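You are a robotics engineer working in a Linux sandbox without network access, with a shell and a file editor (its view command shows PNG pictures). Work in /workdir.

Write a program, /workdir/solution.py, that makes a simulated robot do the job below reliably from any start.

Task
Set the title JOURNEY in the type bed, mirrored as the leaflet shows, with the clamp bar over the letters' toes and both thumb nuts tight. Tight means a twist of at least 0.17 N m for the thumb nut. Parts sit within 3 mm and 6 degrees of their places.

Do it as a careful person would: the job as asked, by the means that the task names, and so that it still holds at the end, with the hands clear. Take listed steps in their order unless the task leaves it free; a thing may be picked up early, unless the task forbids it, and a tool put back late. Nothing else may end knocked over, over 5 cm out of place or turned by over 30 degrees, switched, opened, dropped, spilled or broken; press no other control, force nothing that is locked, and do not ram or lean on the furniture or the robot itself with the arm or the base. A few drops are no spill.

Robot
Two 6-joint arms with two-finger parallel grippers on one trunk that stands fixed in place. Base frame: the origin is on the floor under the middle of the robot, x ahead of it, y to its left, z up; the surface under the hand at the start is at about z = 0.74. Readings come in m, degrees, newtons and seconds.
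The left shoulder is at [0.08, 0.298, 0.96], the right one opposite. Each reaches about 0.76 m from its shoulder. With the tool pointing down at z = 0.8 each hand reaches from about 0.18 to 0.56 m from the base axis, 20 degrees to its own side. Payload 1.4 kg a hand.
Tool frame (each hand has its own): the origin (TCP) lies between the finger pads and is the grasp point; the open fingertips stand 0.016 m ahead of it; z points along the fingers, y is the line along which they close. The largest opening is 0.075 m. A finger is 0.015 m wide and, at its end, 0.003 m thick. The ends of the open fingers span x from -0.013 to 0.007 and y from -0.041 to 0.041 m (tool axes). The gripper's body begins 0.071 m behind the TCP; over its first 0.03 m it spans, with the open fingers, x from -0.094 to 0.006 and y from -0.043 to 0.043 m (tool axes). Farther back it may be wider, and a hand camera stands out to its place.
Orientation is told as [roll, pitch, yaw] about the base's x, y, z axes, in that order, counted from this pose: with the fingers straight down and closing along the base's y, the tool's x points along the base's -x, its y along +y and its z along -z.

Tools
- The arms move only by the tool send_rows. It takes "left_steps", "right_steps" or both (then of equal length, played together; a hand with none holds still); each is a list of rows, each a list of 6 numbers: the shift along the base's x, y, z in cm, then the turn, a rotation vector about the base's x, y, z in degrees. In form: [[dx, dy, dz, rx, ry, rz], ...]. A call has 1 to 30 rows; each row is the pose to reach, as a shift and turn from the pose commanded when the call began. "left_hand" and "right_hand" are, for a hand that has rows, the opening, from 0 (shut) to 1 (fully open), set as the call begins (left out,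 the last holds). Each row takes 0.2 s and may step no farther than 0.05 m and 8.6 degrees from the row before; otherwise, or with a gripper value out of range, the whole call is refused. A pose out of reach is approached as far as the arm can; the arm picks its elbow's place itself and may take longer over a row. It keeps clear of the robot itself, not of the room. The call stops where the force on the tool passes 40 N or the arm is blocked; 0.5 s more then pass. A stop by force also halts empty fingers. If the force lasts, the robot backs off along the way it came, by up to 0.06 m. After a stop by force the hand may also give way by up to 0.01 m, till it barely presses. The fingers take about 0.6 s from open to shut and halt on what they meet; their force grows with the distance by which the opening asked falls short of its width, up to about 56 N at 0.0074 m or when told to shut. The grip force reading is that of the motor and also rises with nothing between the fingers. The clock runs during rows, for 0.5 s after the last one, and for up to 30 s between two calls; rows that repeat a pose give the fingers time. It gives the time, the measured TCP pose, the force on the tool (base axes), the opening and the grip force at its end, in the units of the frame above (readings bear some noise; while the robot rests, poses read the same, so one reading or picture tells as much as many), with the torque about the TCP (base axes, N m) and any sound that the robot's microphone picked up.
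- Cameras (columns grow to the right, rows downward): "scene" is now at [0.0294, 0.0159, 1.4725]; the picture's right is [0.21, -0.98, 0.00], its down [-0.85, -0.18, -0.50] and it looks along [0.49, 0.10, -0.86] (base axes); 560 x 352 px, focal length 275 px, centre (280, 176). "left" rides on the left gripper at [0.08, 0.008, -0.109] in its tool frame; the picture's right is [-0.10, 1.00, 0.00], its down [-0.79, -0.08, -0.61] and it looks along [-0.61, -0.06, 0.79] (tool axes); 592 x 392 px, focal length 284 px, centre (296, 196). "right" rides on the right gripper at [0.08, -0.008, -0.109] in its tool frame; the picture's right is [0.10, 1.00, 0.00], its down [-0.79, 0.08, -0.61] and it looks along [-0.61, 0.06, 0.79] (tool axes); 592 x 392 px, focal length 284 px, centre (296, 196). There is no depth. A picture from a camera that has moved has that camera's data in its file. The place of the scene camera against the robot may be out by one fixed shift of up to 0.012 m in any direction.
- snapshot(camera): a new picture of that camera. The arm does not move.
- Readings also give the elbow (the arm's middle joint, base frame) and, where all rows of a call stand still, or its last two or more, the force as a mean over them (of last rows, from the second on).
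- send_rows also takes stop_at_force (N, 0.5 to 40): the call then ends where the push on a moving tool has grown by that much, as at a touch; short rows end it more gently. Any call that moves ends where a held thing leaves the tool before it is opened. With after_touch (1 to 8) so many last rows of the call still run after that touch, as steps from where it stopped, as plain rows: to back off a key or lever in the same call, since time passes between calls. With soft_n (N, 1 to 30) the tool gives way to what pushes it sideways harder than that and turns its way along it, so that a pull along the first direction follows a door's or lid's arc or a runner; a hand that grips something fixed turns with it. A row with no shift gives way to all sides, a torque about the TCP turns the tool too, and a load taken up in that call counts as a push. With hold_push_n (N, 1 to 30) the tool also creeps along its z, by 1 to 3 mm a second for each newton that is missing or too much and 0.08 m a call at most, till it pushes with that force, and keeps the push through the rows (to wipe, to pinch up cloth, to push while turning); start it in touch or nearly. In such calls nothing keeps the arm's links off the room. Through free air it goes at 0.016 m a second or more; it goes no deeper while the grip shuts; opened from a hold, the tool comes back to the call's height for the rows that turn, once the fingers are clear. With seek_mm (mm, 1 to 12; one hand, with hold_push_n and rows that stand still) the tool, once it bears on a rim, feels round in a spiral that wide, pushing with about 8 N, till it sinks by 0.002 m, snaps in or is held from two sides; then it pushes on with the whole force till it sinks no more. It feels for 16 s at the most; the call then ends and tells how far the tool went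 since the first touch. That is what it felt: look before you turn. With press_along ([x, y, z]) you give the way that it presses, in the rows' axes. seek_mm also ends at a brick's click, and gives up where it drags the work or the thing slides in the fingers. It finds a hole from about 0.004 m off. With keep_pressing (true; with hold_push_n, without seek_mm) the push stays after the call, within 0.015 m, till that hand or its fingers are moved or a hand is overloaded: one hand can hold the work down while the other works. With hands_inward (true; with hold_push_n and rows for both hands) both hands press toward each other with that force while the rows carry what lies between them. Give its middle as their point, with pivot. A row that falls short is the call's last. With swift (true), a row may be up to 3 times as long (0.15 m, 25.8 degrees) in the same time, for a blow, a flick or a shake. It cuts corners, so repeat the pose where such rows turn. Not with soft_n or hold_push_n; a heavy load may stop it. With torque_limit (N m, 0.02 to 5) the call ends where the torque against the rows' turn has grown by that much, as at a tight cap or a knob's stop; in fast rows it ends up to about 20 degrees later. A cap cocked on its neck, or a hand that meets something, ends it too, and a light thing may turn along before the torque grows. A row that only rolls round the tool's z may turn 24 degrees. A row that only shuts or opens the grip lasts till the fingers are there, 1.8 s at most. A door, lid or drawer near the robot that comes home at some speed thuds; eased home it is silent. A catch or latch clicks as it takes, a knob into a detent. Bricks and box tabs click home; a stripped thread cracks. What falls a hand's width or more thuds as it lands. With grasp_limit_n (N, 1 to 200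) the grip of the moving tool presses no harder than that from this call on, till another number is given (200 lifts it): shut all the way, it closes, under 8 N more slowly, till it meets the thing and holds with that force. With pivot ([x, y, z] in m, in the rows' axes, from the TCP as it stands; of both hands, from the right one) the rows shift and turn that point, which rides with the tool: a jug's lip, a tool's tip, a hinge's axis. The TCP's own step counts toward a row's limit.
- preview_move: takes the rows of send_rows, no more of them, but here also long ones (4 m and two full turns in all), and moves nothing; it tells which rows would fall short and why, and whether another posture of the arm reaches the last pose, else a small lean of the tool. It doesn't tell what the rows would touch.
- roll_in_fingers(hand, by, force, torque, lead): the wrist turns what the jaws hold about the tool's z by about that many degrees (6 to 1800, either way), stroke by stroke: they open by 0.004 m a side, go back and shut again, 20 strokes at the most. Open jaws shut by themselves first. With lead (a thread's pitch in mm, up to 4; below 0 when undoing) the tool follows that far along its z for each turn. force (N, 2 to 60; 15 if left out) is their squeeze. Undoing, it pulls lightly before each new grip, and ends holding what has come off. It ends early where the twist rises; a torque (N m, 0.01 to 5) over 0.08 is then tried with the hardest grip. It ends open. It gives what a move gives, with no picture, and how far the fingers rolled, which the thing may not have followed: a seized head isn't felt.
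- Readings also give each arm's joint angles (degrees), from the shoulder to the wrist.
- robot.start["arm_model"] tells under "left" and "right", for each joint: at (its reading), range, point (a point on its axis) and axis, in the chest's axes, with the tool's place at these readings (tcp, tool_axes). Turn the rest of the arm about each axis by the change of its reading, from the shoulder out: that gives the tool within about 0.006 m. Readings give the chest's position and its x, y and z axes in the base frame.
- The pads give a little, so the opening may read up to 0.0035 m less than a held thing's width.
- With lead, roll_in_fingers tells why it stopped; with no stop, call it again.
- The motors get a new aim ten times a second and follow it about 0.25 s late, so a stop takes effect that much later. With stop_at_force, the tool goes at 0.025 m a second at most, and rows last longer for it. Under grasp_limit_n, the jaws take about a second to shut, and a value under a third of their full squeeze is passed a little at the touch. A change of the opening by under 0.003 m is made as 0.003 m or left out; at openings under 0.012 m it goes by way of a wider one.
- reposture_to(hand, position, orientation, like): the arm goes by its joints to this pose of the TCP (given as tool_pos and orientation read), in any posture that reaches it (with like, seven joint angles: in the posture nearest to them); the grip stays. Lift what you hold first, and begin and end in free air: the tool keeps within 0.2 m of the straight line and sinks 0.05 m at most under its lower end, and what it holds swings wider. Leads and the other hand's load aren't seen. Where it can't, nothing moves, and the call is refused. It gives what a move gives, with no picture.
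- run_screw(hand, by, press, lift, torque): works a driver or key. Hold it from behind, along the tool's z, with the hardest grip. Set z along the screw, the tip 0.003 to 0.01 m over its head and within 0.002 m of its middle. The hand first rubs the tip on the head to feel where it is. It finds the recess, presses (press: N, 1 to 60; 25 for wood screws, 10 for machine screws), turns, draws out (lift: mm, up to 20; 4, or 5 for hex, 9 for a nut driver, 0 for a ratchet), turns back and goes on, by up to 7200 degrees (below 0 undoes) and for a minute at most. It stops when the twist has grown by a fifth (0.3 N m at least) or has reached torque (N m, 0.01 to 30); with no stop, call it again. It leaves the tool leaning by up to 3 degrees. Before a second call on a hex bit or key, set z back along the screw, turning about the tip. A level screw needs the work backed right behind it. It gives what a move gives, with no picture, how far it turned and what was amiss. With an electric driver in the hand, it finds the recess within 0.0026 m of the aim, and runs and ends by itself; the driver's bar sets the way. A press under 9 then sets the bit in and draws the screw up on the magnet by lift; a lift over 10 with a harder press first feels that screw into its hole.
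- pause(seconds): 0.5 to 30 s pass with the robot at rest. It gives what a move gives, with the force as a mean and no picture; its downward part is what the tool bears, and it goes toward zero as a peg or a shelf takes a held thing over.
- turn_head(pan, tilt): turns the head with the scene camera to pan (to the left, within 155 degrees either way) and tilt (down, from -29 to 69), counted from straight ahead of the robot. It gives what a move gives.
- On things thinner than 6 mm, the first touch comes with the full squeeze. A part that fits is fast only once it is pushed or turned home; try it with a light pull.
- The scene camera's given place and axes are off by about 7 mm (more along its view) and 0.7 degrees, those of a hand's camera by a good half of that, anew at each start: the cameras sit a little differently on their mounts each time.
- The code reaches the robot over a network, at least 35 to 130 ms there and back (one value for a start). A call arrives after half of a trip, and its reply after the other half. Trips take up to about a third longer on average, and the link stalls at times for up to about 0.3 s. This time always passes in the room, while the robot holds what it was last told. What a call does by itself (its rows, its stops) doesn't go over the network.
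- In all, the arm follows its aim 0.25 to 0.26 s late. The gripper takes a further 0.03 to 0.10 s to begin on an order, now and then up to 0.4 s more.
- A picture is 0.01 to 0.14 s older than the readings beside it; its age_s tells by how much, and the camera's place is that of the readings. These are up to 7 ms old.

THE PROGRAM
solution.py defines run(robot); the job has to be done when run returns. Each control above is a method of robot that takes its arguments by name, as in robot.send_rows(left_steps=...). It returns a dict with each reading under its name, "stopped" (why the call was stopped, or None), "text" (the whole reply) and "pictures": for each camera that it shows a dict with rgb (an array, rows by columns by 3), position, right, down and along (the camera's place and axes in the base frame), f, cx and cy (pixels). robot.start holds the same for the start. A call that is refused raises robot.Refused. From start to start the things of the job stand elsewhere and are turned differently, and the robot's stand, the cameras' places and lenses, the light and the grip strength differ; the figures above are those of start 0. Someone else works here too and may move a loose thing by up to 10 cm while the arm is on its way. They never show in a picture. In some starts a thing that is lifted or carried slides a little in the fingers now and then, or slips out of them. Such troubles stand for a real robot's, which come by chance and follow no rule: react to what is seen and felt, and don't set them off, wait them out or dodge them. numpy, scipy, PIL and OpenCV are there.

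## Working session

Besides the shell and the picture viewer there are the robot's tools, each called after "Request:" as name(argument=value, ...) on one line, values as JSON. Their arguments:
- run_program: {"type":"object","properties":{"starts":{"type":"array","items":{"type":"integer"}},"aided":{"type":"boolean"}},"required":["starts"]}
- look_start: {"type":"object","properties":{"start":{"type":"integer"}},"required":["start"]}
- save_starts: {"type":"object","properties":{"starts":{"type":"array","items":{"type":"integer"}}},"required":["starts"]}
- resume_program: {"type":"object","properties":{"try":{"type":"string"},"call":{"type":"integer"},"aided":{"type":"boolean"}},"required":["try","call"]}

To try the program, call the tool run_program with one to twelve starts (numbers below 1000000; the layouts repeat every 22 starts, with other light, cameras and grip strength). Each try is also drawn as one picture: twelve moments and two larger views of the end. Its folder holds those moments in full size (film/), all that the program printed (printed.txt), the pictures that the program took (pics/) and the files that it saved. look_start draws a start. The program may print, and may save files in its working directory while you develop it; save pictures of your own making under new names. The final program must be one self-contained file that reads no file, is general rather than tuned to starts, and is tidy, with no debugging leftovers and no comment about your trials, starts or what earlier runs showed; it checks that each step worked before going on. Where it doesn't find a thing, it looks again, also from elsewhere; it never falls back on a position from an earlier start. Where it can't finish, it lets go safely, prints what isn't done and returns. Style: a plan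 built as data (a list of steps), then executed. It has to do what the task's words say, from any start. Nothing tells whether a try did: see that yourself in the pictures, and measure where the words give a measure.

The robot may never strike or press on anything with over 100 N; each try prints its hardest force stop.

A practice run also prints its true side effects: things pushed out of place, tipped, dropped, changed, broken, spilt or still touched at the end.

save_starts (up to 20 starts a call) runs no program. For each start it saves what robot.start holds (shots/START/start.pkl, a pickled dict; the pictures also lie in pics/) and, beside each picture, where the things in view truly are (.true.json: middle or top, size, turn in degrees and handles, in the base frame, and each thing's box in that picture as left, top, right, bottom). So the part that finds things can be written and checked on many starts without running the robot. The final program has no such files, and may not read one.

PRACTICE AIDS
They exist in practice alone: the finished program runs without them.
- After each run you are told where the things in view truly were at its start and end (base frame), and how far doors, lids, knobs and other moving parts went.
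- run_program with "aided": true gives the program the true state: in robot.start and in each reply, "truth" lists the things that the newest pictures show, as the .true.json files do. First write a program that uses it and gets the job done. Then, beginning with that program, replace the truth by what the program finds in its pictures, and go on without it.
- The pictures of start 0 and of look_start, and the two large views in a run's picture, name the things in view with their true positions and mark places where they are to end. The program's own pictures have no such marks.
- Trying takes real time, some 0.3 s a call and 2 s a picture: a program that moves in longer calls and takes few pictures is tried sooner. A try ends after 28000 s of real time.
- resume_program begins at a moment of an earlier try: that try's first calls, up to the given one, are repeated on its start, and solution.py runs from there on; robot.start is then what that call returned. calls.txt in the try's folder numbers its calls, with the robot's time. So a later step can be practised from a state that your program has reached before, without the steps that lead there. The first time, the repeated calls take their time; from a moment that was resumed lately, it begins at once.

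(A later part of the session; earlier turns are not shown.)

```bash
cd /workdir; wc -l src/*.py; cat src/a_geometry.py src/b_shapes.py src/d_arm.py
```

```text
  157 src/a_geometry.py
  325 src/b_shapes.py
  166 src/c_vision.py
  228 src/d_arm.py
   43 src/e_calibration.py
   66 src/f_overview.py
  181 src/g_finding.py
  227 src/h_bench.py
   77 src/i_grips.py
  186 src/j_handling.py
  347 src/k_steps.py
 2003 total
"""Sets the title JOURNEY in the type bed, lays the clamp bar over the toes and tightens both thumb nuts.

Lengths are in mm, angles in degrees, poses are 4 x 4 matrices in the base frame. Things are found by fitting
edge models of them to the pictures; the job itself is the list PLAN at the end of the file.
"""
import collections
import copy
import functools
import itertools
import math
import typing

import cv2
import numpy as np
from scipy import ndimage, optimize, spatial
from scipy.spatial.transform import Rotation

TITLE = "JOURNEY"
TIGHT = 0.17                    # N m
TABLE = 740.0
TRAVEL_HEIGHT = TABLE + 58      # nothing on the hand or in it travels lower than this
SIDES = {"left": 1, "right": -1}


class Trouble(Exception):
    """An attempt at a step went wrong; the step may be tried again."""


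# ---------------------------------------------------------------- poses

def move(x=0.0, y=0.0, z=0.0):
    return np.array([[1.0, 0, 0, x], [0, 1, 0, y], [0, 0, 1, z], [0, 0, 0, 1]])


def rx(angle):
    c, s = math.cos(math.radians(angle)), math.sin(math.radians(angle))
    return np.array([[1, 0, 0, 0], [0, c, -s, 0], [0, s, c, 0], [0, 0, 0, 1]])


def ry(angle):
    c, s = math.cos(math.radians(angle)), math.sin(math.radians(angle))
    return np.array([[c, 0, s, 0], [0, 1, 0, 0], [-s, 0, c, 0], [0, 0, 0, 1]])


def rz(angle):
    c, s = math.cos(math.radians(angle)), math.sin(math.radians(angle))
    return np.array([[c, -s, 0, 0], [s, c, 0, 0], [0, 0, 1, 0], [0, 0, 0, 1]])


def pose(rotation, place=(0, 0, 0)):
    result = move(*place)
    result[:3, :3] = rotation[:3, :3]
    return result


def inv(frame):
    return pose(frame[:3, :3].T, -frame[:3, 3] @ frame[:3, :3])


def at(frame, points):
    return np.asarray(points, float) @ frame[:3, :3].T + frame[:3, 3]


def at_each(frames, points):
    return points @ frames[..., :3, :3].swapaxes(-1, -2) + frames[..., None, :3, 3]


def nudge(frame, change):
    """Turns a pose about its own origin by change[:3] and shifts it by change[3:], both in base axes."""
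    return pose(cv2.Rodrigues(np.radians(change[:3]))[0] @ frame[:3, :3], frame[:3, 3] + change[3:])


def apart(a, b):
    """The change that nudges b into a."""
    return np.r_[Rotation.from_matrix(a[:3, :3] @ b[:3, :3].T).as_rotvec(degrees=True), a[:3, 3] - b[:3, 3]]


def between(a, b, step):
    """Poses along the straight way from a to b, each no more than a row's turn and this step from the last."""
    change = apart(b, a)
    count = max(1, math.ceil(max(length(change[:3]) / 8, length(change[3:]) / step)))
    return [nudge(a, change * (i + 1) / count) for i in range(count)]


def length(vectors):
    return np.linalg.norm(vectors, axis=-1)


def unit(vectors):
    vectors = np.asarray(vectors, float)
    return vectors / np.maximum(length(vectors), 1e-12)[..., None]


def angle_between(a, b):
    return np.degrees(np.arccos(np.clip(unit(a) @ unit(b), -1, 1)))


def tilt(frame):
    return math.degrees(math.acos(max(-1.0, min(1.0, frame[2, 2]))))


def heading(frame):
    return math.degrees(math.atan2(frame[1, 0], frame[0, 0]))


def level(frame, height):
    """The same pose, lying flat at this height."""
    return move(*frame[:2, 3], height) @ rz(heading(frame))


def lean(toward, angle):
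    return rz(toward) @ ry(angle) @ rz(-toward)


def belief(degrees, millimetres):
    """The information matrix of a pose that is known this well."""
    return np.diag(np.r_[np.broadcast_to(degrees, 3), np.broadcast_to(millimetres, 3)] ** -2.0)


def disc(radius, step, heights=(0,)):
    ticks = np.arange(-(radius // step), radius // step + 1) * step
    points = np.stack(np.meshgrid(ticks, ticks, heights, indexing="ij"), -1).reshape(-1, 3)
    return points[length(points[:, :2]) <= radius * 1.05]


# ---------------------------------------------------------------- the arms' joints

DOWN = np.diag([-1.0, 1, -1, 1])
JOINT_LOW = np.array([-145.0, -85, 28, -86, 5, -116])       # a little inside the joints' ranges
JOINT_HIGH = np.array([170.0, 115, 152, 86, 175, 116])


def forward(side, q):
    s = SIDES[side]
    return (move(60, 300 * s, 960) @ rz(-s * q[0]) @ move(20) @ ry(q[1]) @ move(z=264) @ ry(q[2] - 90)
            @ move(245, 0, 60) @ ry(q[3] - 90) @ move(z=-74) @ rx(s * (q[4] - 90)) @ rz(s * q[5])
            @ move(-44, 0, -166.3) @ DOWN)


def inverse(side, tools):
    """Joint angles for one tool pose or many; beyond the reach the elbow comes out straighter than it can be."""
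    s = SIDES[side]
    x, y, z = np.moveaxis(tools[..., :3, :] @ (-44, 0, -166.3, 1) - (60, 300 * s, 960), -1, 0)
    azimuth = np.arctan2(y, x)
    hand = np.moveaxis(tools @ DOWN, (-2, -1), (0, 1))
    ahead = np.cos(azimuth) * hand[0] + np.sin(azimuth) * hand[1]
    across = np.cos(azimuth) * hand[1] - np.sin(azimuth) * hand[0]
    pitch = np.arctan2(ahead[2], hand[2, 2])
    out, up = np.hypot(x, y) - 20 + 74 * np.sin(pitch), z + 74 * np.cos(pitch)
    upper, fore = 264.0, math.hypot(245, 60)
    bend = np.arccos(np.clip((out ** 2 + up ** 2 - upper ** 2 - fore ** 2) / (2 * upper * fore), -1, 1))
    shoulder = np.arctan2(out, up) - np.arctan2(fore * np.sin(bend), upper + fore * np.cos(bend))
    elbow = bend + math.atan2(60, 245)
    return np.degrees(np.stack([-s * azimuth, shoulder, elbow, pitch + np.pi - shoulder - elbow,
                                np.pi / 2 - s * np.arcsin(np.clip(across[2], -1, 1)),
                                s * np.arctan2(across[0], across[1])], -1))

# ---------------------------------------------------------------- models of the things

class Shape:
    """Edge points for the cameras, and boxes and upright cylinders that hide edges and keep the hand off."""

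    def __init__(self, step):
        self.step = step
        self.points, self.tangents, self.outward, self.corners = (np.zeros((0, 3)) for _ in range(4))
        self.boxes, self.cylinders = [], []
        self.marks = []

    def middle(self):
        return (self.corners.min(0) + self.corners.max(0)) / 2

    def radius(self):
        return length(self.corners - self.middle).max()

    def edge(self, points, tangents, outward):
        self.points = np.r_[self.points, points]
        self.tangents = np.r_[self.tangents, np.broadcast_to(unit(tangents), points.shape)]
        self.outward = np.r_[self.outward, np.broadcast_to(unit(outward), points.shape)]

    def line(self, a, b, outward):
        span = np.subtract(b, a)
        count = max(2, round(length(span) / self.step))
        self.edge(a + np.outer((np.arange(count) + 0.5) / count, span), span, outward)

    def ring(self, middle, radius, up, out=1):
        turns = np.linspace(0, 2 * np.pi, max(12, round(2 * np.pi * radius / min(self.step, 2.5))), endpoint=False)
        rays = np.c_[np.cos(turns), np.sin(turns), 0 * turns]
        self.edge(middle + radius * rays, np.cross((0, 0, 1), rays), rays * out + (0, 0, up))

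    def prism(self, outline, axis, low, high, foot=-1):
        """The edges of an anticlockwise outline drawn out along an axis; foot=1 if it stands on another part."""
        def place(point, along):
            return np.roll([along, *point], axis)
        outline = np.array(outline, float)
        spans = np.roll(outline, -1, 0) - outline
        normals = unit(np.c_[spans[:, 1], -spans[:, 0]])
        for point, span, normal, before in zip(outline, spans, normals, np.roll(normals, 1, 0)):
            self.line(place(point, high), place(point + span, high), place(normal, 1))
            self.line(place(point, low), place(point + span, low), place(normal, foot))
            self.line(place(point, low), place(point, high), place(normal + before, 0))

    def box(self, low, high):
        self.boxes.append(np.sort([low, high], 0).astype(float))
        self.corners = np.r_[self.corners, list(itertools.product(*zip(low, high)))]

    def slab(self, x, y, z, foot=-1):
        self.prism([(x[0], y[0]), (x[1], y[0]), (x[1], y[1]), (x[0], y[1])], 2, *z, foot)
        self.box(*zip(x, y, z))

    def cylinder(self, x, y, radius, low, high):
        self.cylinders.append((x, y, radius, low, high))
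        turns = np.linspace(0, 2 * np.pi, 16, endpoint=False)
        self.corners = np.r_[self.corners, [(x + radius * np.cos(t), y + radius * np.sin(t), z)
                                            for t in turns for z in (low, high)]]

    def distance(self, points):
        """How far points lie outside the solid; below zero inside it."""
        gaps = [np.abs(points - box.mean(0)) - (box[1] - box[0]) / 2 for box in self.boxes]
        gaps += [np.stack([length(points[..., :2] - (x, y)) - radius,
                           np.abs(points[..., 2] - (low + high) / 2) - (high - low) / 2], -1)
                 for x, y, radius, low, high in self.cylinders]
        return np.min([length(np.maximum(gap, 0)) + np.minimum(gap.max(-1), 0) for gap in gaps], 0)

    def hides(self, points, eye):
        sight = eye - points
        sight[np.abs(sight) < 1e-9] = 1e-9
        hidden = np.zeros(len(points), bool)
        for box in self.boxes:
            ends = (box[:, None] - points) / sight
            hidden |= np.maximum(ends.min(0).max(1), 0) < ends.max(0).min(1)
        for x, y, radius, low, high in self.cylinders:
            off = points[:, :2] - (x, y)
            a, b = (sight[:, :2] ** 2).sum(1), (off * sight[:, :2]).sum(1)
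            root = np.sqrt(np.maximum(b * b - a * ((off ** 2).sum(1) - radius ** 2), 0))
            ends = (np.array([[low], [high]]) - points[:, 2]) / sight[:, 2]
            enters = np.maximum(np.maximum((-b - root) / a, ends.min(0)), 0)
            hidden |= enters < np.minimum((root - b) / a, ends.max(0))
        return hidden

    def mark_facing(self, eye):
        return next((mark for mark in self.marks if mark.side * unit(eye - mark.grid.mean(0))[2] > 0.3), None)

    def seen_from(self, eye):
        """The edge points that show from there, the cylinders' outlines among them, and their tangents."""
        parts = [(self.points, self.tangents, self.outward)]
        for x, y, radius, low, high in self.cylinders:
            heights = np.linspace(low, high, 2 + round((high - low) / 2))[1:-1]
            spread = math.acos(min(1.0, radius / max(length(eye[:2] - (x, y)), 1e-6)))
            for turn in math.atan2(eye[1] - y, eye[0] - x) + np.array([-spread, spread]):
                out = np.tile((math.cos(turn), math.sin(turn), 0), (len(heights), 1))
                parts.append((radius * out + (x, y, 0) + np.outer(heights, (0, 0, 1)), out * 0 + (0, 0, 1), out))
        points, tangents, outward = map(np.vstack, zip(*parts))
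        shown = ~self.hides(points + 0.05 * outward, eye)
        if mark := self.mark_facing(eye):
            return np.r_[points[shown], mark.points], np.r_[tangents[shown], mark.tangents]
        return points[shown], tangents[shown]


def arc(x, y, a, b, start, end, count=9):
    turns = np.radians(np.linspace(start, end, count))
    return list(zip(x + a * np.cos(turns), y + b * np.sin(turns)))


# A letter's frame: origin under the middle of its body, y from toe to head, the mirrored glyph on top.
BODY, FACE, HALF_DEPTH, TOE, TOE_HEIGHT, STROKE = 20.5, 23.0, 13.0, 6.0, 4.6, 1.72
WIDTHS = dict(J=16, O=22, U=20, R=20, N=22, E=18, Y=24, A=24, S=18)
STROKES = dict(
    J=[[(1, 1)] + arc(0, -0.37, 1, 0.63, 0, -169)],
    O=[arc(0, 0, 1, 1, 0, 360, 21)],
    U=[[(-1, 1)] + arc(0, -0.35, 1, 0.65, 180, 360) + [(1, 1)]],
    R=[[(-1, -1), (-1, 1)] + arc(0.02, 0.455, 0.84, 0.545, 90, -90) + [(-1, -0.09)], [(-0.08, -0.09), (1, -1)]],
    N=[[(-1, -1), (-1, 1), (1, -1), (1, 1)]],
    E=[[(1, 1), (-1, 1), (-1, -1), (1, -1)], [(-1, 0), (0.5, 0)]],
    Y=[[(-1, 1), (0, -0.1), (1, 1)], [(0, -0.1), (0, -1)]],
    A=[[(-1, -1), (0, 1), (1, -1)], [(-0.7, -0.4), (0.7, -0.4)]],
    S=[arc(0, 0.5, 1, 0.5, 23, 270) + arc(0, -0.5, 1, 0.5, 90, -159)[1:]])


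class Glyph:
    """The outline of a letter's mirrored strokes, and a grid over its face that tells where the ink is."""
    side = 1

    def __init__(self, name):
        half = WIDTHS[name] / 2
        lines = [np.array(stroke) * (3.27 - half, 9.63) for stroke in STROKES[name]]
        self.segments = [pair for line in lines for pair in zip(line, line[1:])]
        rim = []
        for a, b in self.segments:
            along, count = unit(b - a), max(1, round(length(b - a) / 1.8))
            across = np.array([-along[1], along[0]])
            rim += [(a + (b - a) * (i + 0.5) / count + k * STROKE * across, along)
                    for i in range(count) for k in (-1, 1)]
            rim += [(a - STROKE * along, across), (b + STROKE * along, across)]
        points, tangents = map(np.array, zip(*rim))
        outer = self.off_stroke(points) > -0.15
        self.points, self.tangents = np.insert(points[outer], 2, FACE, 1), np.insert(tangents[outer], 2, 0, 1)
        self.grid = np.array(list(itertools.product(np.arange(1 - half, half), np.arange(-12, 13), [FACE])))
        self.ink = self.inked(self.grid[:, :2])

    def off_stroke(self, points):
        return np.min([length(points - a - np.clip((points - a) @ (b - a) / length(b - a) ** 2, 0, 1)[:, None]
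                              * (b - a)) for a, b in self.segments], 0) - STROKE

    def inked(self, points):
        return np.clip(0.5 - self.off_stroke(points), 0, 1)


class Hole:
    """The dark mouth of a nut's bore on its upper or lower side, told in the same way as a glyph."""

    def __init__(self, side, height):
        rim = Shape(2)
        rim.ring((0, 0, height), BORE_RADIUS, side)
        self.side, self.points, self.tangents = side, rim.points, rim.tangents
        self.grid = disc(5.6, 0.8, [height])
        self.ink = np.clip(BORE_RADIUS + 0.5 - length(self.grid[:, :2]), 0, 1)


def letter_shape(width, name=None):
    shape, tip = Shape(2), -HALF_DEPTH - TOE
    shape.prism([(tip, 0), (HALF_DEPTH, 0), (HALF_DEPTH, BODY), (-HALF_DEPTH, BODY), (-HALF_DEPTH, TOE_HEIGHT),
                 (tip, TOE_HEIGHT)], 0, -width / 2, width / 2)
    shape.box((-width / 2, -HALF_DEPTH, 0), (width / 2, HALF_DEPTH, BODY))
    shape.box((-width / 2, tip, 0), (width / 2, -HALF_DEPTH, TOE_HEIGHT))
    shape.corners = np.r_[shape.corners, [(x * (width / 2 - 2), y * 11, FACE) for x in (-1, 1) for y in (-1, 1)]]
    shape.marks = [Glyph(name)] if name else []
    return shape


# The bed's frame: origin on the table under its middle, x toward the first letter, y toward the rear fence.
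FEET, FLOOR, LEDGE_TOP, FENCE_TOP, STUD_TOP = 2.1, 12.0, 17.0, 21.9, 36.0
POCKET_END, REAR, REAR_BACK, STUD_X, STUD_Y = 73.0, 28.1, 35.85, 101.3, -14.27
BAR_THICKNESS, KNOB_RADIUS, KNOB_TOP = 7.7, 7.8, 28.9
< truncated lines 349-412 >
...lf):
        return SHAPES[self.name]

    @property
    def middle(self):
        return at(self.pose, self.shape.middle)

    def distance(self, points):
        return self.shape.distance(at(inv(self.pose), points))

    def alike_poses(self):
        """All the poses in which the thing would look the same."""
        return [self.pose @ rz(spin) for spin in range(0, 360, {"nut": 10, "bar": 180}.get(self.name, 360))]

    def hides(self, points, eye):
        return self.shape.hides(at(inv(self.pose), points + 2 * unit(eye - points)), at(inv(self.pose), eye))


def floor_at(points, flat_things):
    """The height of the table, or of the flat things on it, under these points."""
    heights = np.full(np.shape(points)[:-1], TABLE)
    for thing in flat_things:
        local = at(inv(thing.pose), points)[..., :2]
        for low, high in thing.shape.boxes:
            over = ((local > low[:2]) & (local < high[:2])).all(-1)
            heights = np.where(over, np.maximum(heights, thing.pose[2, 3] + high[2]), heights)
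    return heights


def resting(shape, rotation, place, height):
    """The pose of a shape so turned, with its middle over a place and its lowest point at a height."""
    middle = at(pose(rotation), shape.middle)
    return pose(rotation, (*(place[:2] - middle[:2]), height - at(pose(rotation), shape.corners)[:, 2].min()))


# ---------------------------------------------------------------- the hand, in its tool frame

TIP, FULL_GAP = 16.0, 75.0
MOUNTS = {"left": move(80.3, 7.6, -109) @ rz(95.61) @ rx(-37.755),
          "right": move(80, -7.9, -109.6) @ rz(84.42) @ rx(-37.755)}


def finger_section(z):
    """A finger's back and front edge along x, and its thickness, at this place along the tool."""
    return (-7 - 0.82 * (TIP - z), np.interp(z, (-12, TIP), (7.3, 6)),
            np.interp(z, (-57, -40, -12, TIP), (25, 18.1, 6.8, 2.75)))


def finger_corners(gap, sign, heights):
    return [(x, sign * (gap / 2 + y), z) for z in heights for back, front, thick in [finger_section(z)]
            for x, y in ((back, 0), (front, 0), (front, thick), (back, min(thick, 5)))]


def fingers_shape():
    """The edges of the fully open fingers that their own camera sees."""
    shape = Shape(2.5)
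    for k in (-1, 1):
        inner = k * FULL_GAP / 2
        fronts = [(front, inner + k * thick, z) for z in (TIP, -12, -40) for _, front, thick in [finger_section(z)]]
        pad = [(6, inner, TIP), (-7, inner, TIP), (finger_section(-20)[0], inner + k, -20)]
        for a, b in itertools.chain(zip(fronts, fronts[1:]), zip(pad, pad[1:]), [(fronts[0], pad[0])]):
            shape.line(a, b, (0, 0, 1))
    return shape


def shut_hand():
    """Points all over the shut fingers, the gripper's body, the wrist and the camera, and the side they open to."""
    points = []
    for z in (16, 13, 10, 7, 4, 0, -6, -14, -24, -36, -50):
        back, front, thick = finger_section(z)
        points += [(x, k * y, z, k) for k in (-1, 1) for y in (0, thick)
                   for x in np.linspace(back, front, 4 if z == TIP or z < 4 else 2)]
    points += [(x, y, -52, np.sign(y) * (abs(y) > 20)) for x in (-96, -72, -48, -20, 7) for y in (-27, -18, 0, 18, 27)]
    points += [(x, y, z, 0) for x, z in ((-96, -100), (-85, -170), (-5, -170)) for y in (-45, 0, 45)]
    points += [(x, y, z, 0) for x, z in ((97, -96), (111, -114), (80, -140)) for y in (-29, -10, 10, 29)]
    return np.array(points, float)[:, :3], np.outer(np.array(points)[:, 3], (0, 0.5, 0))


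HAND, HAND_OPENING = shut_hand()


def hand_points(tools, gaps=FULL_GAP):
    return at_each(tools, HAND + np.asarray(gaps)[..., None, None] * HAND_OPENING)

# ---------------------------------------------------------------- an arm

GRIP_FORCE = 25
OPENING = 11.0          # how much wider than a thing the fingers open
STANDOFF = 45.0         # from this far back the hand's camera has a thing in full view
GAZE = np.array([-math.sin(math.radians(20)), 0, math.cos(math.radians(20))])   # a ray well clear of the fingers


def squeeze(room, ample):
    """What it costs to have only so much room: nothing where it is ample, inf where there is none."""
    return np.where(room > 0, 3.5 * np.maximum(0, 1 - room / ample) ** 2, np.inf)


class Arm:
    """Takes and gives true poses; read and aim are what the motors read and were last told."""

    def __init__(self, robot, side):
        self.robot, self.side = robot, side
        self.zero = np.zeros(6)
        self.mount, self.mount_score = MOUNTS[side], 0.6
        self.load = None
        self.barred = []        # poses that the arm was kept from
        self.take(robot.start)
        self.aim = self.read

    def take(self, reply):
        turn = Rotation.from_euler("xyz", reply[f"{self.side}_orientation"], degrees=True).as_matrix()
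        self.read = pose(turn, 1000 * np.array(reply[f"{self.side}_tool_pos"])) @ DOWN
        self.gap = 1000 * reply[f"{self.side}_finger_gap"]
        self.reply = reply

    def true(self, read):
        return forward(self.side, inverse(self.side, read) + self.zero)

    def told(self, tool):
        return forward(self.side, inverse(self.side, tool) - self.zero)

    @property
    def tool(self):
        return self.true(self.read)

    @property
    def lag(self):
        return apart(self.aim, self.read)[3:]

    def slack(self, tools):
        """By how many degrees the tightest joint is inside its range at these poses."""
        joints = inverse(self.side, tools) - self.zero
        return np.minimum(joints - JOINT_LOW, JOINT_HIGH - joints).min(-1)

    def ahead_of_body(self, tools):
        """How far the hand at these poses is ahead of the robot's base, over which the hand's camera can pass."""
        near = move(240, 100 * SIDES[self.side], 780) @ DOWN
        points = hand_points(tools) + (self.told(near) - near)[:3, 3]
        over = np.maximum(points[..., 2] - 820, 0) * np.where(HAND[:, 0] > 50, 2, 0.5)
        return (points[..., 0] + over).min(-1) - 180

    def strain(self, tools):
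        """What it costs to work at these poses: little near the vertical with room to spare, inf out of reach."""
        slack = np.minimum(self.slack(tools), self.slack(move(z=45) @ tools))
        costs = squeeze(slack, 20) + np.where(tools[..., 2, 2] < -0.55, 3 * (1 + tools[..., 2, 2]), np.inf)
        for tool in self.barred:
            costs += 5 * (np.abs(tools - tool)[..., :3, :] < (0.3, 0.3, 0.2, 30)).all((-2, -1))
        return costs

    def outward(self, place):
        return math.degrees(math.atan2(place[1] - 300 * SIDES[self.side], place[0] - 60))

    def rows(self, aims):
        return {f"{self.side}_steps": [[*change[3:] / 10, *change[:3]]
                                       for change in (apart(aim, self.aim) for aim in aims)]}

    def send(self, aims, gap=None, give=28, **options):
        """Plays the aims as rows; the hand may end as far as give from the last. False if a torque limit ends them."""
        if gap is not None:
            options[f"{self.side}_hand"], self.load = min(1.0, gap / FULL_GAP), None
        while aims:
            count = 30 if all(length(apart(aim, self.aim)[:3]) < 90 for aim in aims[:30]) else 15
            part, aims = aims[:count], aims[count:]
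            self.take(self.robot.send_rows(**self.rows(part), **options))
            self.aim, stop = part[-1], self.reply["stopped"]
            if stop or f"{self.side} hand out of reach" in self.reply["text"]:
                self.aim, stop = self.read, stop or "out of reach"
            elif length(self.lag) > give:
                stop = "it fell short"
            if stop and "torque grew" in stop:
                return False
            if stop:
                self.barred.append(self.true(part[-1]))
                raise Trouble(f"the {self.side} arm was held up ({stop})")
        return True

    def follow(self, tools, step=40, **options):
        aims = [self.aim]
        for tool in tools:
            aims += between(aims[-1], self.told(tool), step)
        return self.send(aims[1:] + aims[-1:], **options)

    def raised(self, tool, ahead=-np.inf, arch=0.0):
        """The same pose, moved up and ahead as far as the hand and its load need to travel."""
        heights = hand_points(tool)[:, 2]
        if self.load:
            heights = np.r_[heights, at(tool @ self.load.pose, self.load.shape.corners)[:, 2]]
        lifts = [move(z=max(0, TRAVEL_HEIGHT + extra - heights.min())) for extra in (arch, arch / 2, 0)]
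        tool = next((lift for lift in lifts if self.slack(lift @ tool) > 0), lifts[-1]) @ tool
        return move(max(0, ahead - self.ahead_of_body(tool))) @ tool

    def travel(self, goal, **options):
        """Goes by the joints in a low arch, starting and stopping gently, and keeps clear of the robot's body."""
        ends = [self.raised(tool) for tool in (self.true(self.aim), goal)]
        first, last = (inverse(self.side, tool) for tool in ends)
        fronts = [min(25, self.ahead_of_body(tool)) for tool in ends]
        trial = [forward(self.side, q) for q in np.linspace(first, last, 9)]
        steps = 8 * np.array([apart(a, b) for a, b in zip(trial, trial[1:])])
        count = 3 + int(max(length(steps[:, :3]).max() / 7, length(steps[:, 3:]).max() / (24 if self.load else 32),
                            np.abs(last - first)[:3].max() / 5))
        paces = np.minimum(np.arange(count + 1), np.arange(count + 1, 0, -1)).clip(0, 3)
        arch = min(25, length(ends[0][:3, 3] - ends[1][:3, 3]) / 6)
        self.follow([self.raised(forward(self.side, first + share * (last - first)), np.interp(share, (0, 1), fronts),
                                 arch * min(1, 6 * share, 6 - 6 * share))
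                     for share in paces.cumsum() / paces.sum()], **options)
        if length(apart(self.told(goal), self.aim)[3:]) > 1:
            self.follow([goal], 15)

    def shift(self, change, step=6, **options):
        aims = between(self.aim, nudge(self.aim, change), step)
        self.send(aims + aims[-1:], **options)

    def reach(self, goal, within=1.0):
        """Goes straight to a pose nearby, aiming past it by as much as the soft joints lag; tells if it got near."""
        for _ in range(5):
            miss = apart(self.told(goal), self.read)
            if length(miss[3:] * (1, 1, 0.7)) < within and length(miss[:3]) < within:
                break
            self.shift(miss * (1 if length(miss[3:]) > 5 else 0.7))
            if length(self.lag) > 11:
                self.ease()
                break
        return length(apart(self.told(goal), self.read)[3:]) < 8

    def touch_down(self):
        """Lowers the hand till it, or what it holds, rests on something."""
        free = self.lag[2]
        while self.lag[2] > free - 6 and self.tool[2, 3] > TABLE:
            self.shift(np.r_[0, 0, 0, 0, 0, -7], 4)
        self.ease(1)

    def dab(self, aim, lift):
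        """Lifts the hand and lowers it to this aim, always from one side, so that the joints' friction repeats."""
        above = move(z=lift) @ aim
        aside = move(*at(rz(self.outward(aim[:3, 3])), (0, 7, 0))) @ above
        lifted = move(z=above[2, 3] - self.aim[2, 3]) @ self.aim
        self.send([lifted, aside, above, above] + between(above, aim, 4) + [aim])

    def ease(self, press=0.0):
        """Aims the hand at where it is, or just below, so that it won't spring away when it lets go."""
        self.send(between(self.aim, move(z=-press) @ self.read, 15), give=np.inf)

    def drag(self, shift):
        """Slides what the fingers hold over the table, easing it up the more it sticks; gives how far it came."""
        start, way = self.read, unit(shift)
        for _ in range(14 + int(length(shift) / 10)):
            done = (self.read - start)[:3, 3] @ way
            ahead = way * min(done + 20, length(shift) + 3) + (0, 0, 2 + max(0, length(self.lag) - 40) / 15)
            change = 0.8 * apart(move(*ahead) @ start, self.read)
            aim = nudge(self.aim, change)
            if (done > length(shift) - 5 or length(apart(aim, self.read)[3:]) > 130
                    or self.slack(self.true(aim)) < 0 or self.ahead_of_body(self.true(aim)) < -5):
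                break
            self.shift(change, give=np.inf)
        self.ease(self.read[2, 3] - start[2, 3] + 1)
        return (self.read - start)[:3, 3]

    def rest(self):
        self.take(self.robot.pause(seconds=0.5))

    def shut(self, width, force=GRIP_FORCE):
        self.send([self.aim] * 3, gap=0, grasp_limit_n=force)
        if not width - 4.5 < self.gap < width + 3.5:
            raise Trouble(f"the {self.side} fingers shut to {self.gap:.0f} mm on something {width:.0f} mm wide")

    def loosen(self):
        self.send([self.aim] * 3, gap=self.gap + OPENING)

    def back_off(self):
        self.follow([self.tool @ move(z=-STANDOFF)], 15)

    def let_go(self):
        self.loosen()
        self.back_off()

    def twist(self, angle):
        """Turns the hand a little about its fingers' length; gives the torque against that turn, in N m."""
        self.send([self.aim @ rz(angle)] * 3)
        return -self.read[:3, 2] @ self.reply[f"{self.side}_torque"]

    def view(self):
        """A picture from the hand's camera, with the gripper masked out."""
        tool = self.tool
        view = View(self.robot.snapshot(camera=self.side)["pictures"][self.side], tool @ self.mount)
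        for sign, heights in itertools.product((-1, 1), ((TIP, -12), (-12, -57))):
            view.cover(at(tool, finger_corners(self.gap, sign, heights)))
        view.cover(at(tool, list(itertools.product((-90, 7), (-62, 62), (-58, -72)))))
        return view

    def place_camera(self, picture):
        """Learns from the fully open fingers in a picture where the camera sits on the hand."""
        view, fingers = View(picture, MOUNTS[self.side]), fingers_shape()
        guess, _ = view.scan(fingers, move(), disc(12, 1.5, np.arange(-16.5, 17, 1.5)), 60)
        fit = view.fit(fingers, guess, belief(0.25, 5), expected=move())
        if fit.score > self.mount_score:
            self.mount, self.mount_score = inv(fit.pose) @ MOUNTS[self.side], fit.score

    def viewpoints(self, target, distance):
        """Poses in reach from which the camera has the target at this distance, above the fingers."""
        back = move(*-self.mount[:3, 3] - distance * GAZE)
        tools = [move(*target) @ lean(self.outward(target), -away) @ rz(turn) @ DOWN @ ry(nod) @ back
                 for away in (0, 15, 30, -15) for nod in (0, 20) for turn in range(0, 360, 20)]
        tools = np.array(tools)
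        clear = (hand_points(tools)[..., 2].min(1) > TRAVEL_HEIGHT) & (self.ahead_of_body(tools) > 20)
        return tools[clear & (self.slack(tools) > 5)]

    def park(self):
        sign = SIDES[self.side]
        spot = move(220, 530 * sign, 950) @ rz(50 * sign) @ DOWN
        if length(apart(self.read, spot)[3:]) > 60:
            self.travel(self.true(spot))
```

```bash
cd /workdir; cat /tmp/e1.py; cat dev/ed.py; cat src/e_calibration.py
```

```text
import sys; sys.path.insert(0,'/workdir/dev')
from ed import *
A,D,E_,H,I,J,K=['src/'+f+'.py' for f in 'a_geometry d_arm e_calibration h_bench i_grips j_handling k_steps'.split()]
sub(A,'''JOINT_LOW = np.array([-145.0, -85, 28, -86, 5, -116])       # a little inside the joints' ranges
JOINT_HIGH = np.array([170.0, 115, 152, 86, 175, 116])
''','''JOINT_LOW = np.array([-145.0, -85, 28, -86, 5, -116])       # a little inside the joints' ranges
JOINT_HIGH = np.array([170.0, 115, 152, 86, 175, 116])
JOINT_PLAY = np.array([1.5, 1.5, 8, 1.5, 1.5, 1.5])         # how far past these an aim may still lie
''')
sub(D,'''        self.zero = np.zeros(6)
        self.mount''','''        self.set_errors(np.zeros(9))
        self.mount''')
between(D,'    def true(self, read):','    @property\n    def tool','''    def set_errors(self, errors):
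        """Six joint zeros and a shift; beyond that the readings are taken to be right in place at the home pose."""
        home = move(380, 255 * SIDES[self.side], 1025) @ DOWN
        self.zero = errors[:6]
        self.offset = move(*(home - forward(self.side, inverse(self.side, home) + self.zero))[:3, 3] + errors[6:])

    def true(self, read):
        return self.offset @ forward(self.side, inverse(self.side, read) + self.zero)

    def told_joints(self, tools):
        return inverse(self.side, inv(self.offset) @ tools) - self.zero

    def told(self, tool):
        return forward(self.side, self.told_joints(tool))

''')
between(D,'    def slack(self, tools):','    def outward','''    def slack(self, tools):
        """By how many degrees the tightest joint is inside its range at these poses, in truth and by its reading."""
        joints = np.array([inverse(self.side, tools), self.told_joints(tools)])
        return np.minimum(joints - JOINT_LOW, JOINT_HIGH - joints).min((0, -1))

    def ahead_of_body(self, tools):
        """How far the hand at these poses is ahead of the robot's base, over which the hand's camera can pass."""
        near = move(240, 100 * SIDES[self.side], 780) @ DOWN
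        points = hand_points(np.array([tools, self.told(near) @ inv(near) @ tools]))
        over = np.maximum(points[..., 2] - 820, 0) * np.where(HAND[:, 0] > 50, 2, 0.5)
        return (points[..., 0] + over).min((0, -1)) - 180

    def strain(self, tools):
        """What it costs to work at these poses: little near the vertical with room to spare, inf out of reach."""
        slack = self.slack(np.array([tools, move(z=STANDOFF) @ tools, tools @ move(z=-STANDOFF)])).min(0)
        costs = squeeze(slack, 20) + np.where(tools[..., 2, 2] < -0.55, 3 * (1 + tools[..., 2, 2]), np.inf)
        for tool in self.barred:
            costs += 5 * (np.abs(tools - tool)[..., :3, :] < (0.3, 0.3, 0.2, 60)).all((-2, -1))
        return costs

    def nearness(self, tools):
        """What it costs to work this near to the robot's body."""
        return squeeze(np.minimum(self.ahead_of_body(tools), self.ahead_of_body(tools @ move(z=-STANDOFF))), 15)

''')
sub(D,'''            options[f"{self.side}_hand"], self.load = min(1.0, gap / FULL_GAP), None
        while aims:
''','''            options[f"{self.side}_hand"], self.load = min(1.0, gap / FULL_GAP), None
        aims = [self.aim] + [self.in_range(aim) for aim in aims]
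        aims = [row for pair in zip(aims, aims[1:]) for row in between(*pair, 45, 8.4)]
        while aims:
''')
sub(D,'''    def rows(self, aims):''','''    def in_range(self, aim):
        joints = inverse(self.side, aim)
        possible = np.clip(joints, JOINT_LOW - JOINT_PLAY, JOINT_HIGH + JOINT_PLAY)
        return aim if (possible == joints).all() else forward(self.side, possible)

    def rows(self, aims):''')
sub(A,'''def between(a, b, step):
    """Poses along the straight way from a to b, each no more than a row's turn and this step from the last."""''','''def between(a, b, step, turn=8.0):
    """Poses along the straight way from a to b, each no more than this step and turn from the last."""''')
sub(A,'length(change[:3]) / 8, length','length(change[:3]) / turn, length')
sub(E_,'ZERO_SPREAD = np.array([1.3, 0.8, 1.0, 1.8, 1.8, 2.2])','ERROR_SPREAD = np.array([0.6, 0.5, 0.9, 2.8, 1.6, 2.8, 2.5, 2.5, 2])')
sub(E_,'with the joints\' readings at that moment','with the arm\'s reading at that moment')
sub(E_,'self.arm, self.joints, self.seen = arm, inverse(arm.side, arm.read), inv','self.arm, self.read, self.seen = arm, arm.read, inv')
between(E_,'    def misfit(self, zero, bed):',None,'''    def misfit(self, bed):
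        return self.weight @ apart(self.arm.true(self.read) @ self.arm.mount @ self.seen, bed)


def reconcile(arms, sightings, rough):
    """Sets the arms' errors so that all sightings agree; gives the bed's pose and each sighting's misfit."""
    def bed_at(values):
        return move(*values[:2]) @ rough @ rz(values[2])

    def misfits(values):
        errors = values[3:].reshape(len(arms), -1)
        for arm, error in zip(arms, errors):
            arm.set_errors(error.copy())
        return np.concatenate([sighting.misfit(bed_at(values)) for sighting in sightings]
                              + [*errors / ERROR_SPREAD, values[:3] / (12, 12, 0.8)])

    start = np.zeros(3 + len(arms) * len(ERROR_SPREAD))
    best = optimize.least_squares(misfits, start, loss="soft_l1", f_scale=2, max_nfev=20).x
    return bed_at(best), length(misfits(best)[:6 * len(sightings)].reshape(-1, 6))
''')
sub(H,"+ squeeze(arm.ahead_of_body(tools[batch]), 15))","+ arm.nearness(tools[batch]))")
def sub(path, old, new, count=1):
    path='/workdir/src/'+path
    s=open(path).read()
    assert s.count(old)>=1, (path, old)
    open(path,'w').write(s.replace(old,new,count))
def between(path, start, end, new):
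    """replace from start (inclusive) up to end (exclusive)"""
    path='/workdir/src/'+path
    s=open(path).read()
    i=s.index(start); j=s.index(end,i+1) if end else len(s)
    open(path,'w').write(s[:i]+new+s[j:])
# ---------------------------------------------------------------- learning the arms' errors from the type bed

ZERO_SPREAD = np.array([1.3, 0.8, 1.0, 1.8, 1.8, 2.2])
BED_SEEN = 0.52


def sight_bed(view, tool, bed, radius, flips):
    """Finds the bed in a picture from a hand that may be tilted by some degrees against its readings."""
    wrist = move(*at(tool, (0, 0, -150)))
    leans = [move()] + [wrist @ lean(toward, 4) @ inv(wrist) for toward in range(0, 360, 60)]
    guesses = [error @ bed @ rz(flip + turn) for error in leans for flip in flips for turn in (-4, 0, 4)]
    return view.search(SHAPES["bed"], guesses, disc(radius, 3, range(-12, 13, 6)), belief(3, 15), 4 * len(flips))[0]


class Sighting:
    """The bed's pose against a hand's camera, with the joints' readings at that moment."""

    def __init__(self, arm, view, fit):
        self.arm, self.joints, self.seen = arm, inverse(arm.side, arm.read), inv(view.camera) @ fit.pose
        lever = np.eye(6)
        lever[3:, :3] = np.radians(np.cross(np.eye(3), fit.pose[:3, 3] - view.eye)).T
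        spread = 12 * np.linalg.inv(fit.information) + lever @ np.linalg.inv(belief(0.25, 1.3)) @ lever.T
        self.weight = np.linalg.inv(np.linalg.cholesky(spread))

    def misfit(self, zero, bed):
        return self.weight @ apart(forward(self.arm.side, self.joints + zero) @ self.arm.mount @ self.seen, bed)


def reconcile(arms, sightings, rough):
    """Sets the joint zeros that make all sightings agree; gives the bed's pose and each sighting's misfit."""
    def bed_at(values):
        return move(*values[:2]) @ rough @ rz(values[2])

    def misfits(values):
        zeros = dict(zip(arms, values[3:].reshape(-1, 6)))
        return np.concatenate([sighting.misfit(zeros[sighting.arm], bed_at(values)) for sighting in sightings]
                              + [zero / ZERO_SPREAD for zero in zeros.values()] + [values[:3] / (12, 12, 0.8)])

    best = optimize.least_squares(misfits, np.zeros(3 + 6 * len(arms)), loss="soft_l1", f_scale=2, max_nfev=20)
    for arm, zero in zip(arms, best.x[3:].reshape(-1, 6)):
        arm.zero = zero
    return bed_at(best.x), length(best.fun[:6 * len(sightings)].reshape(-1, 6))
```

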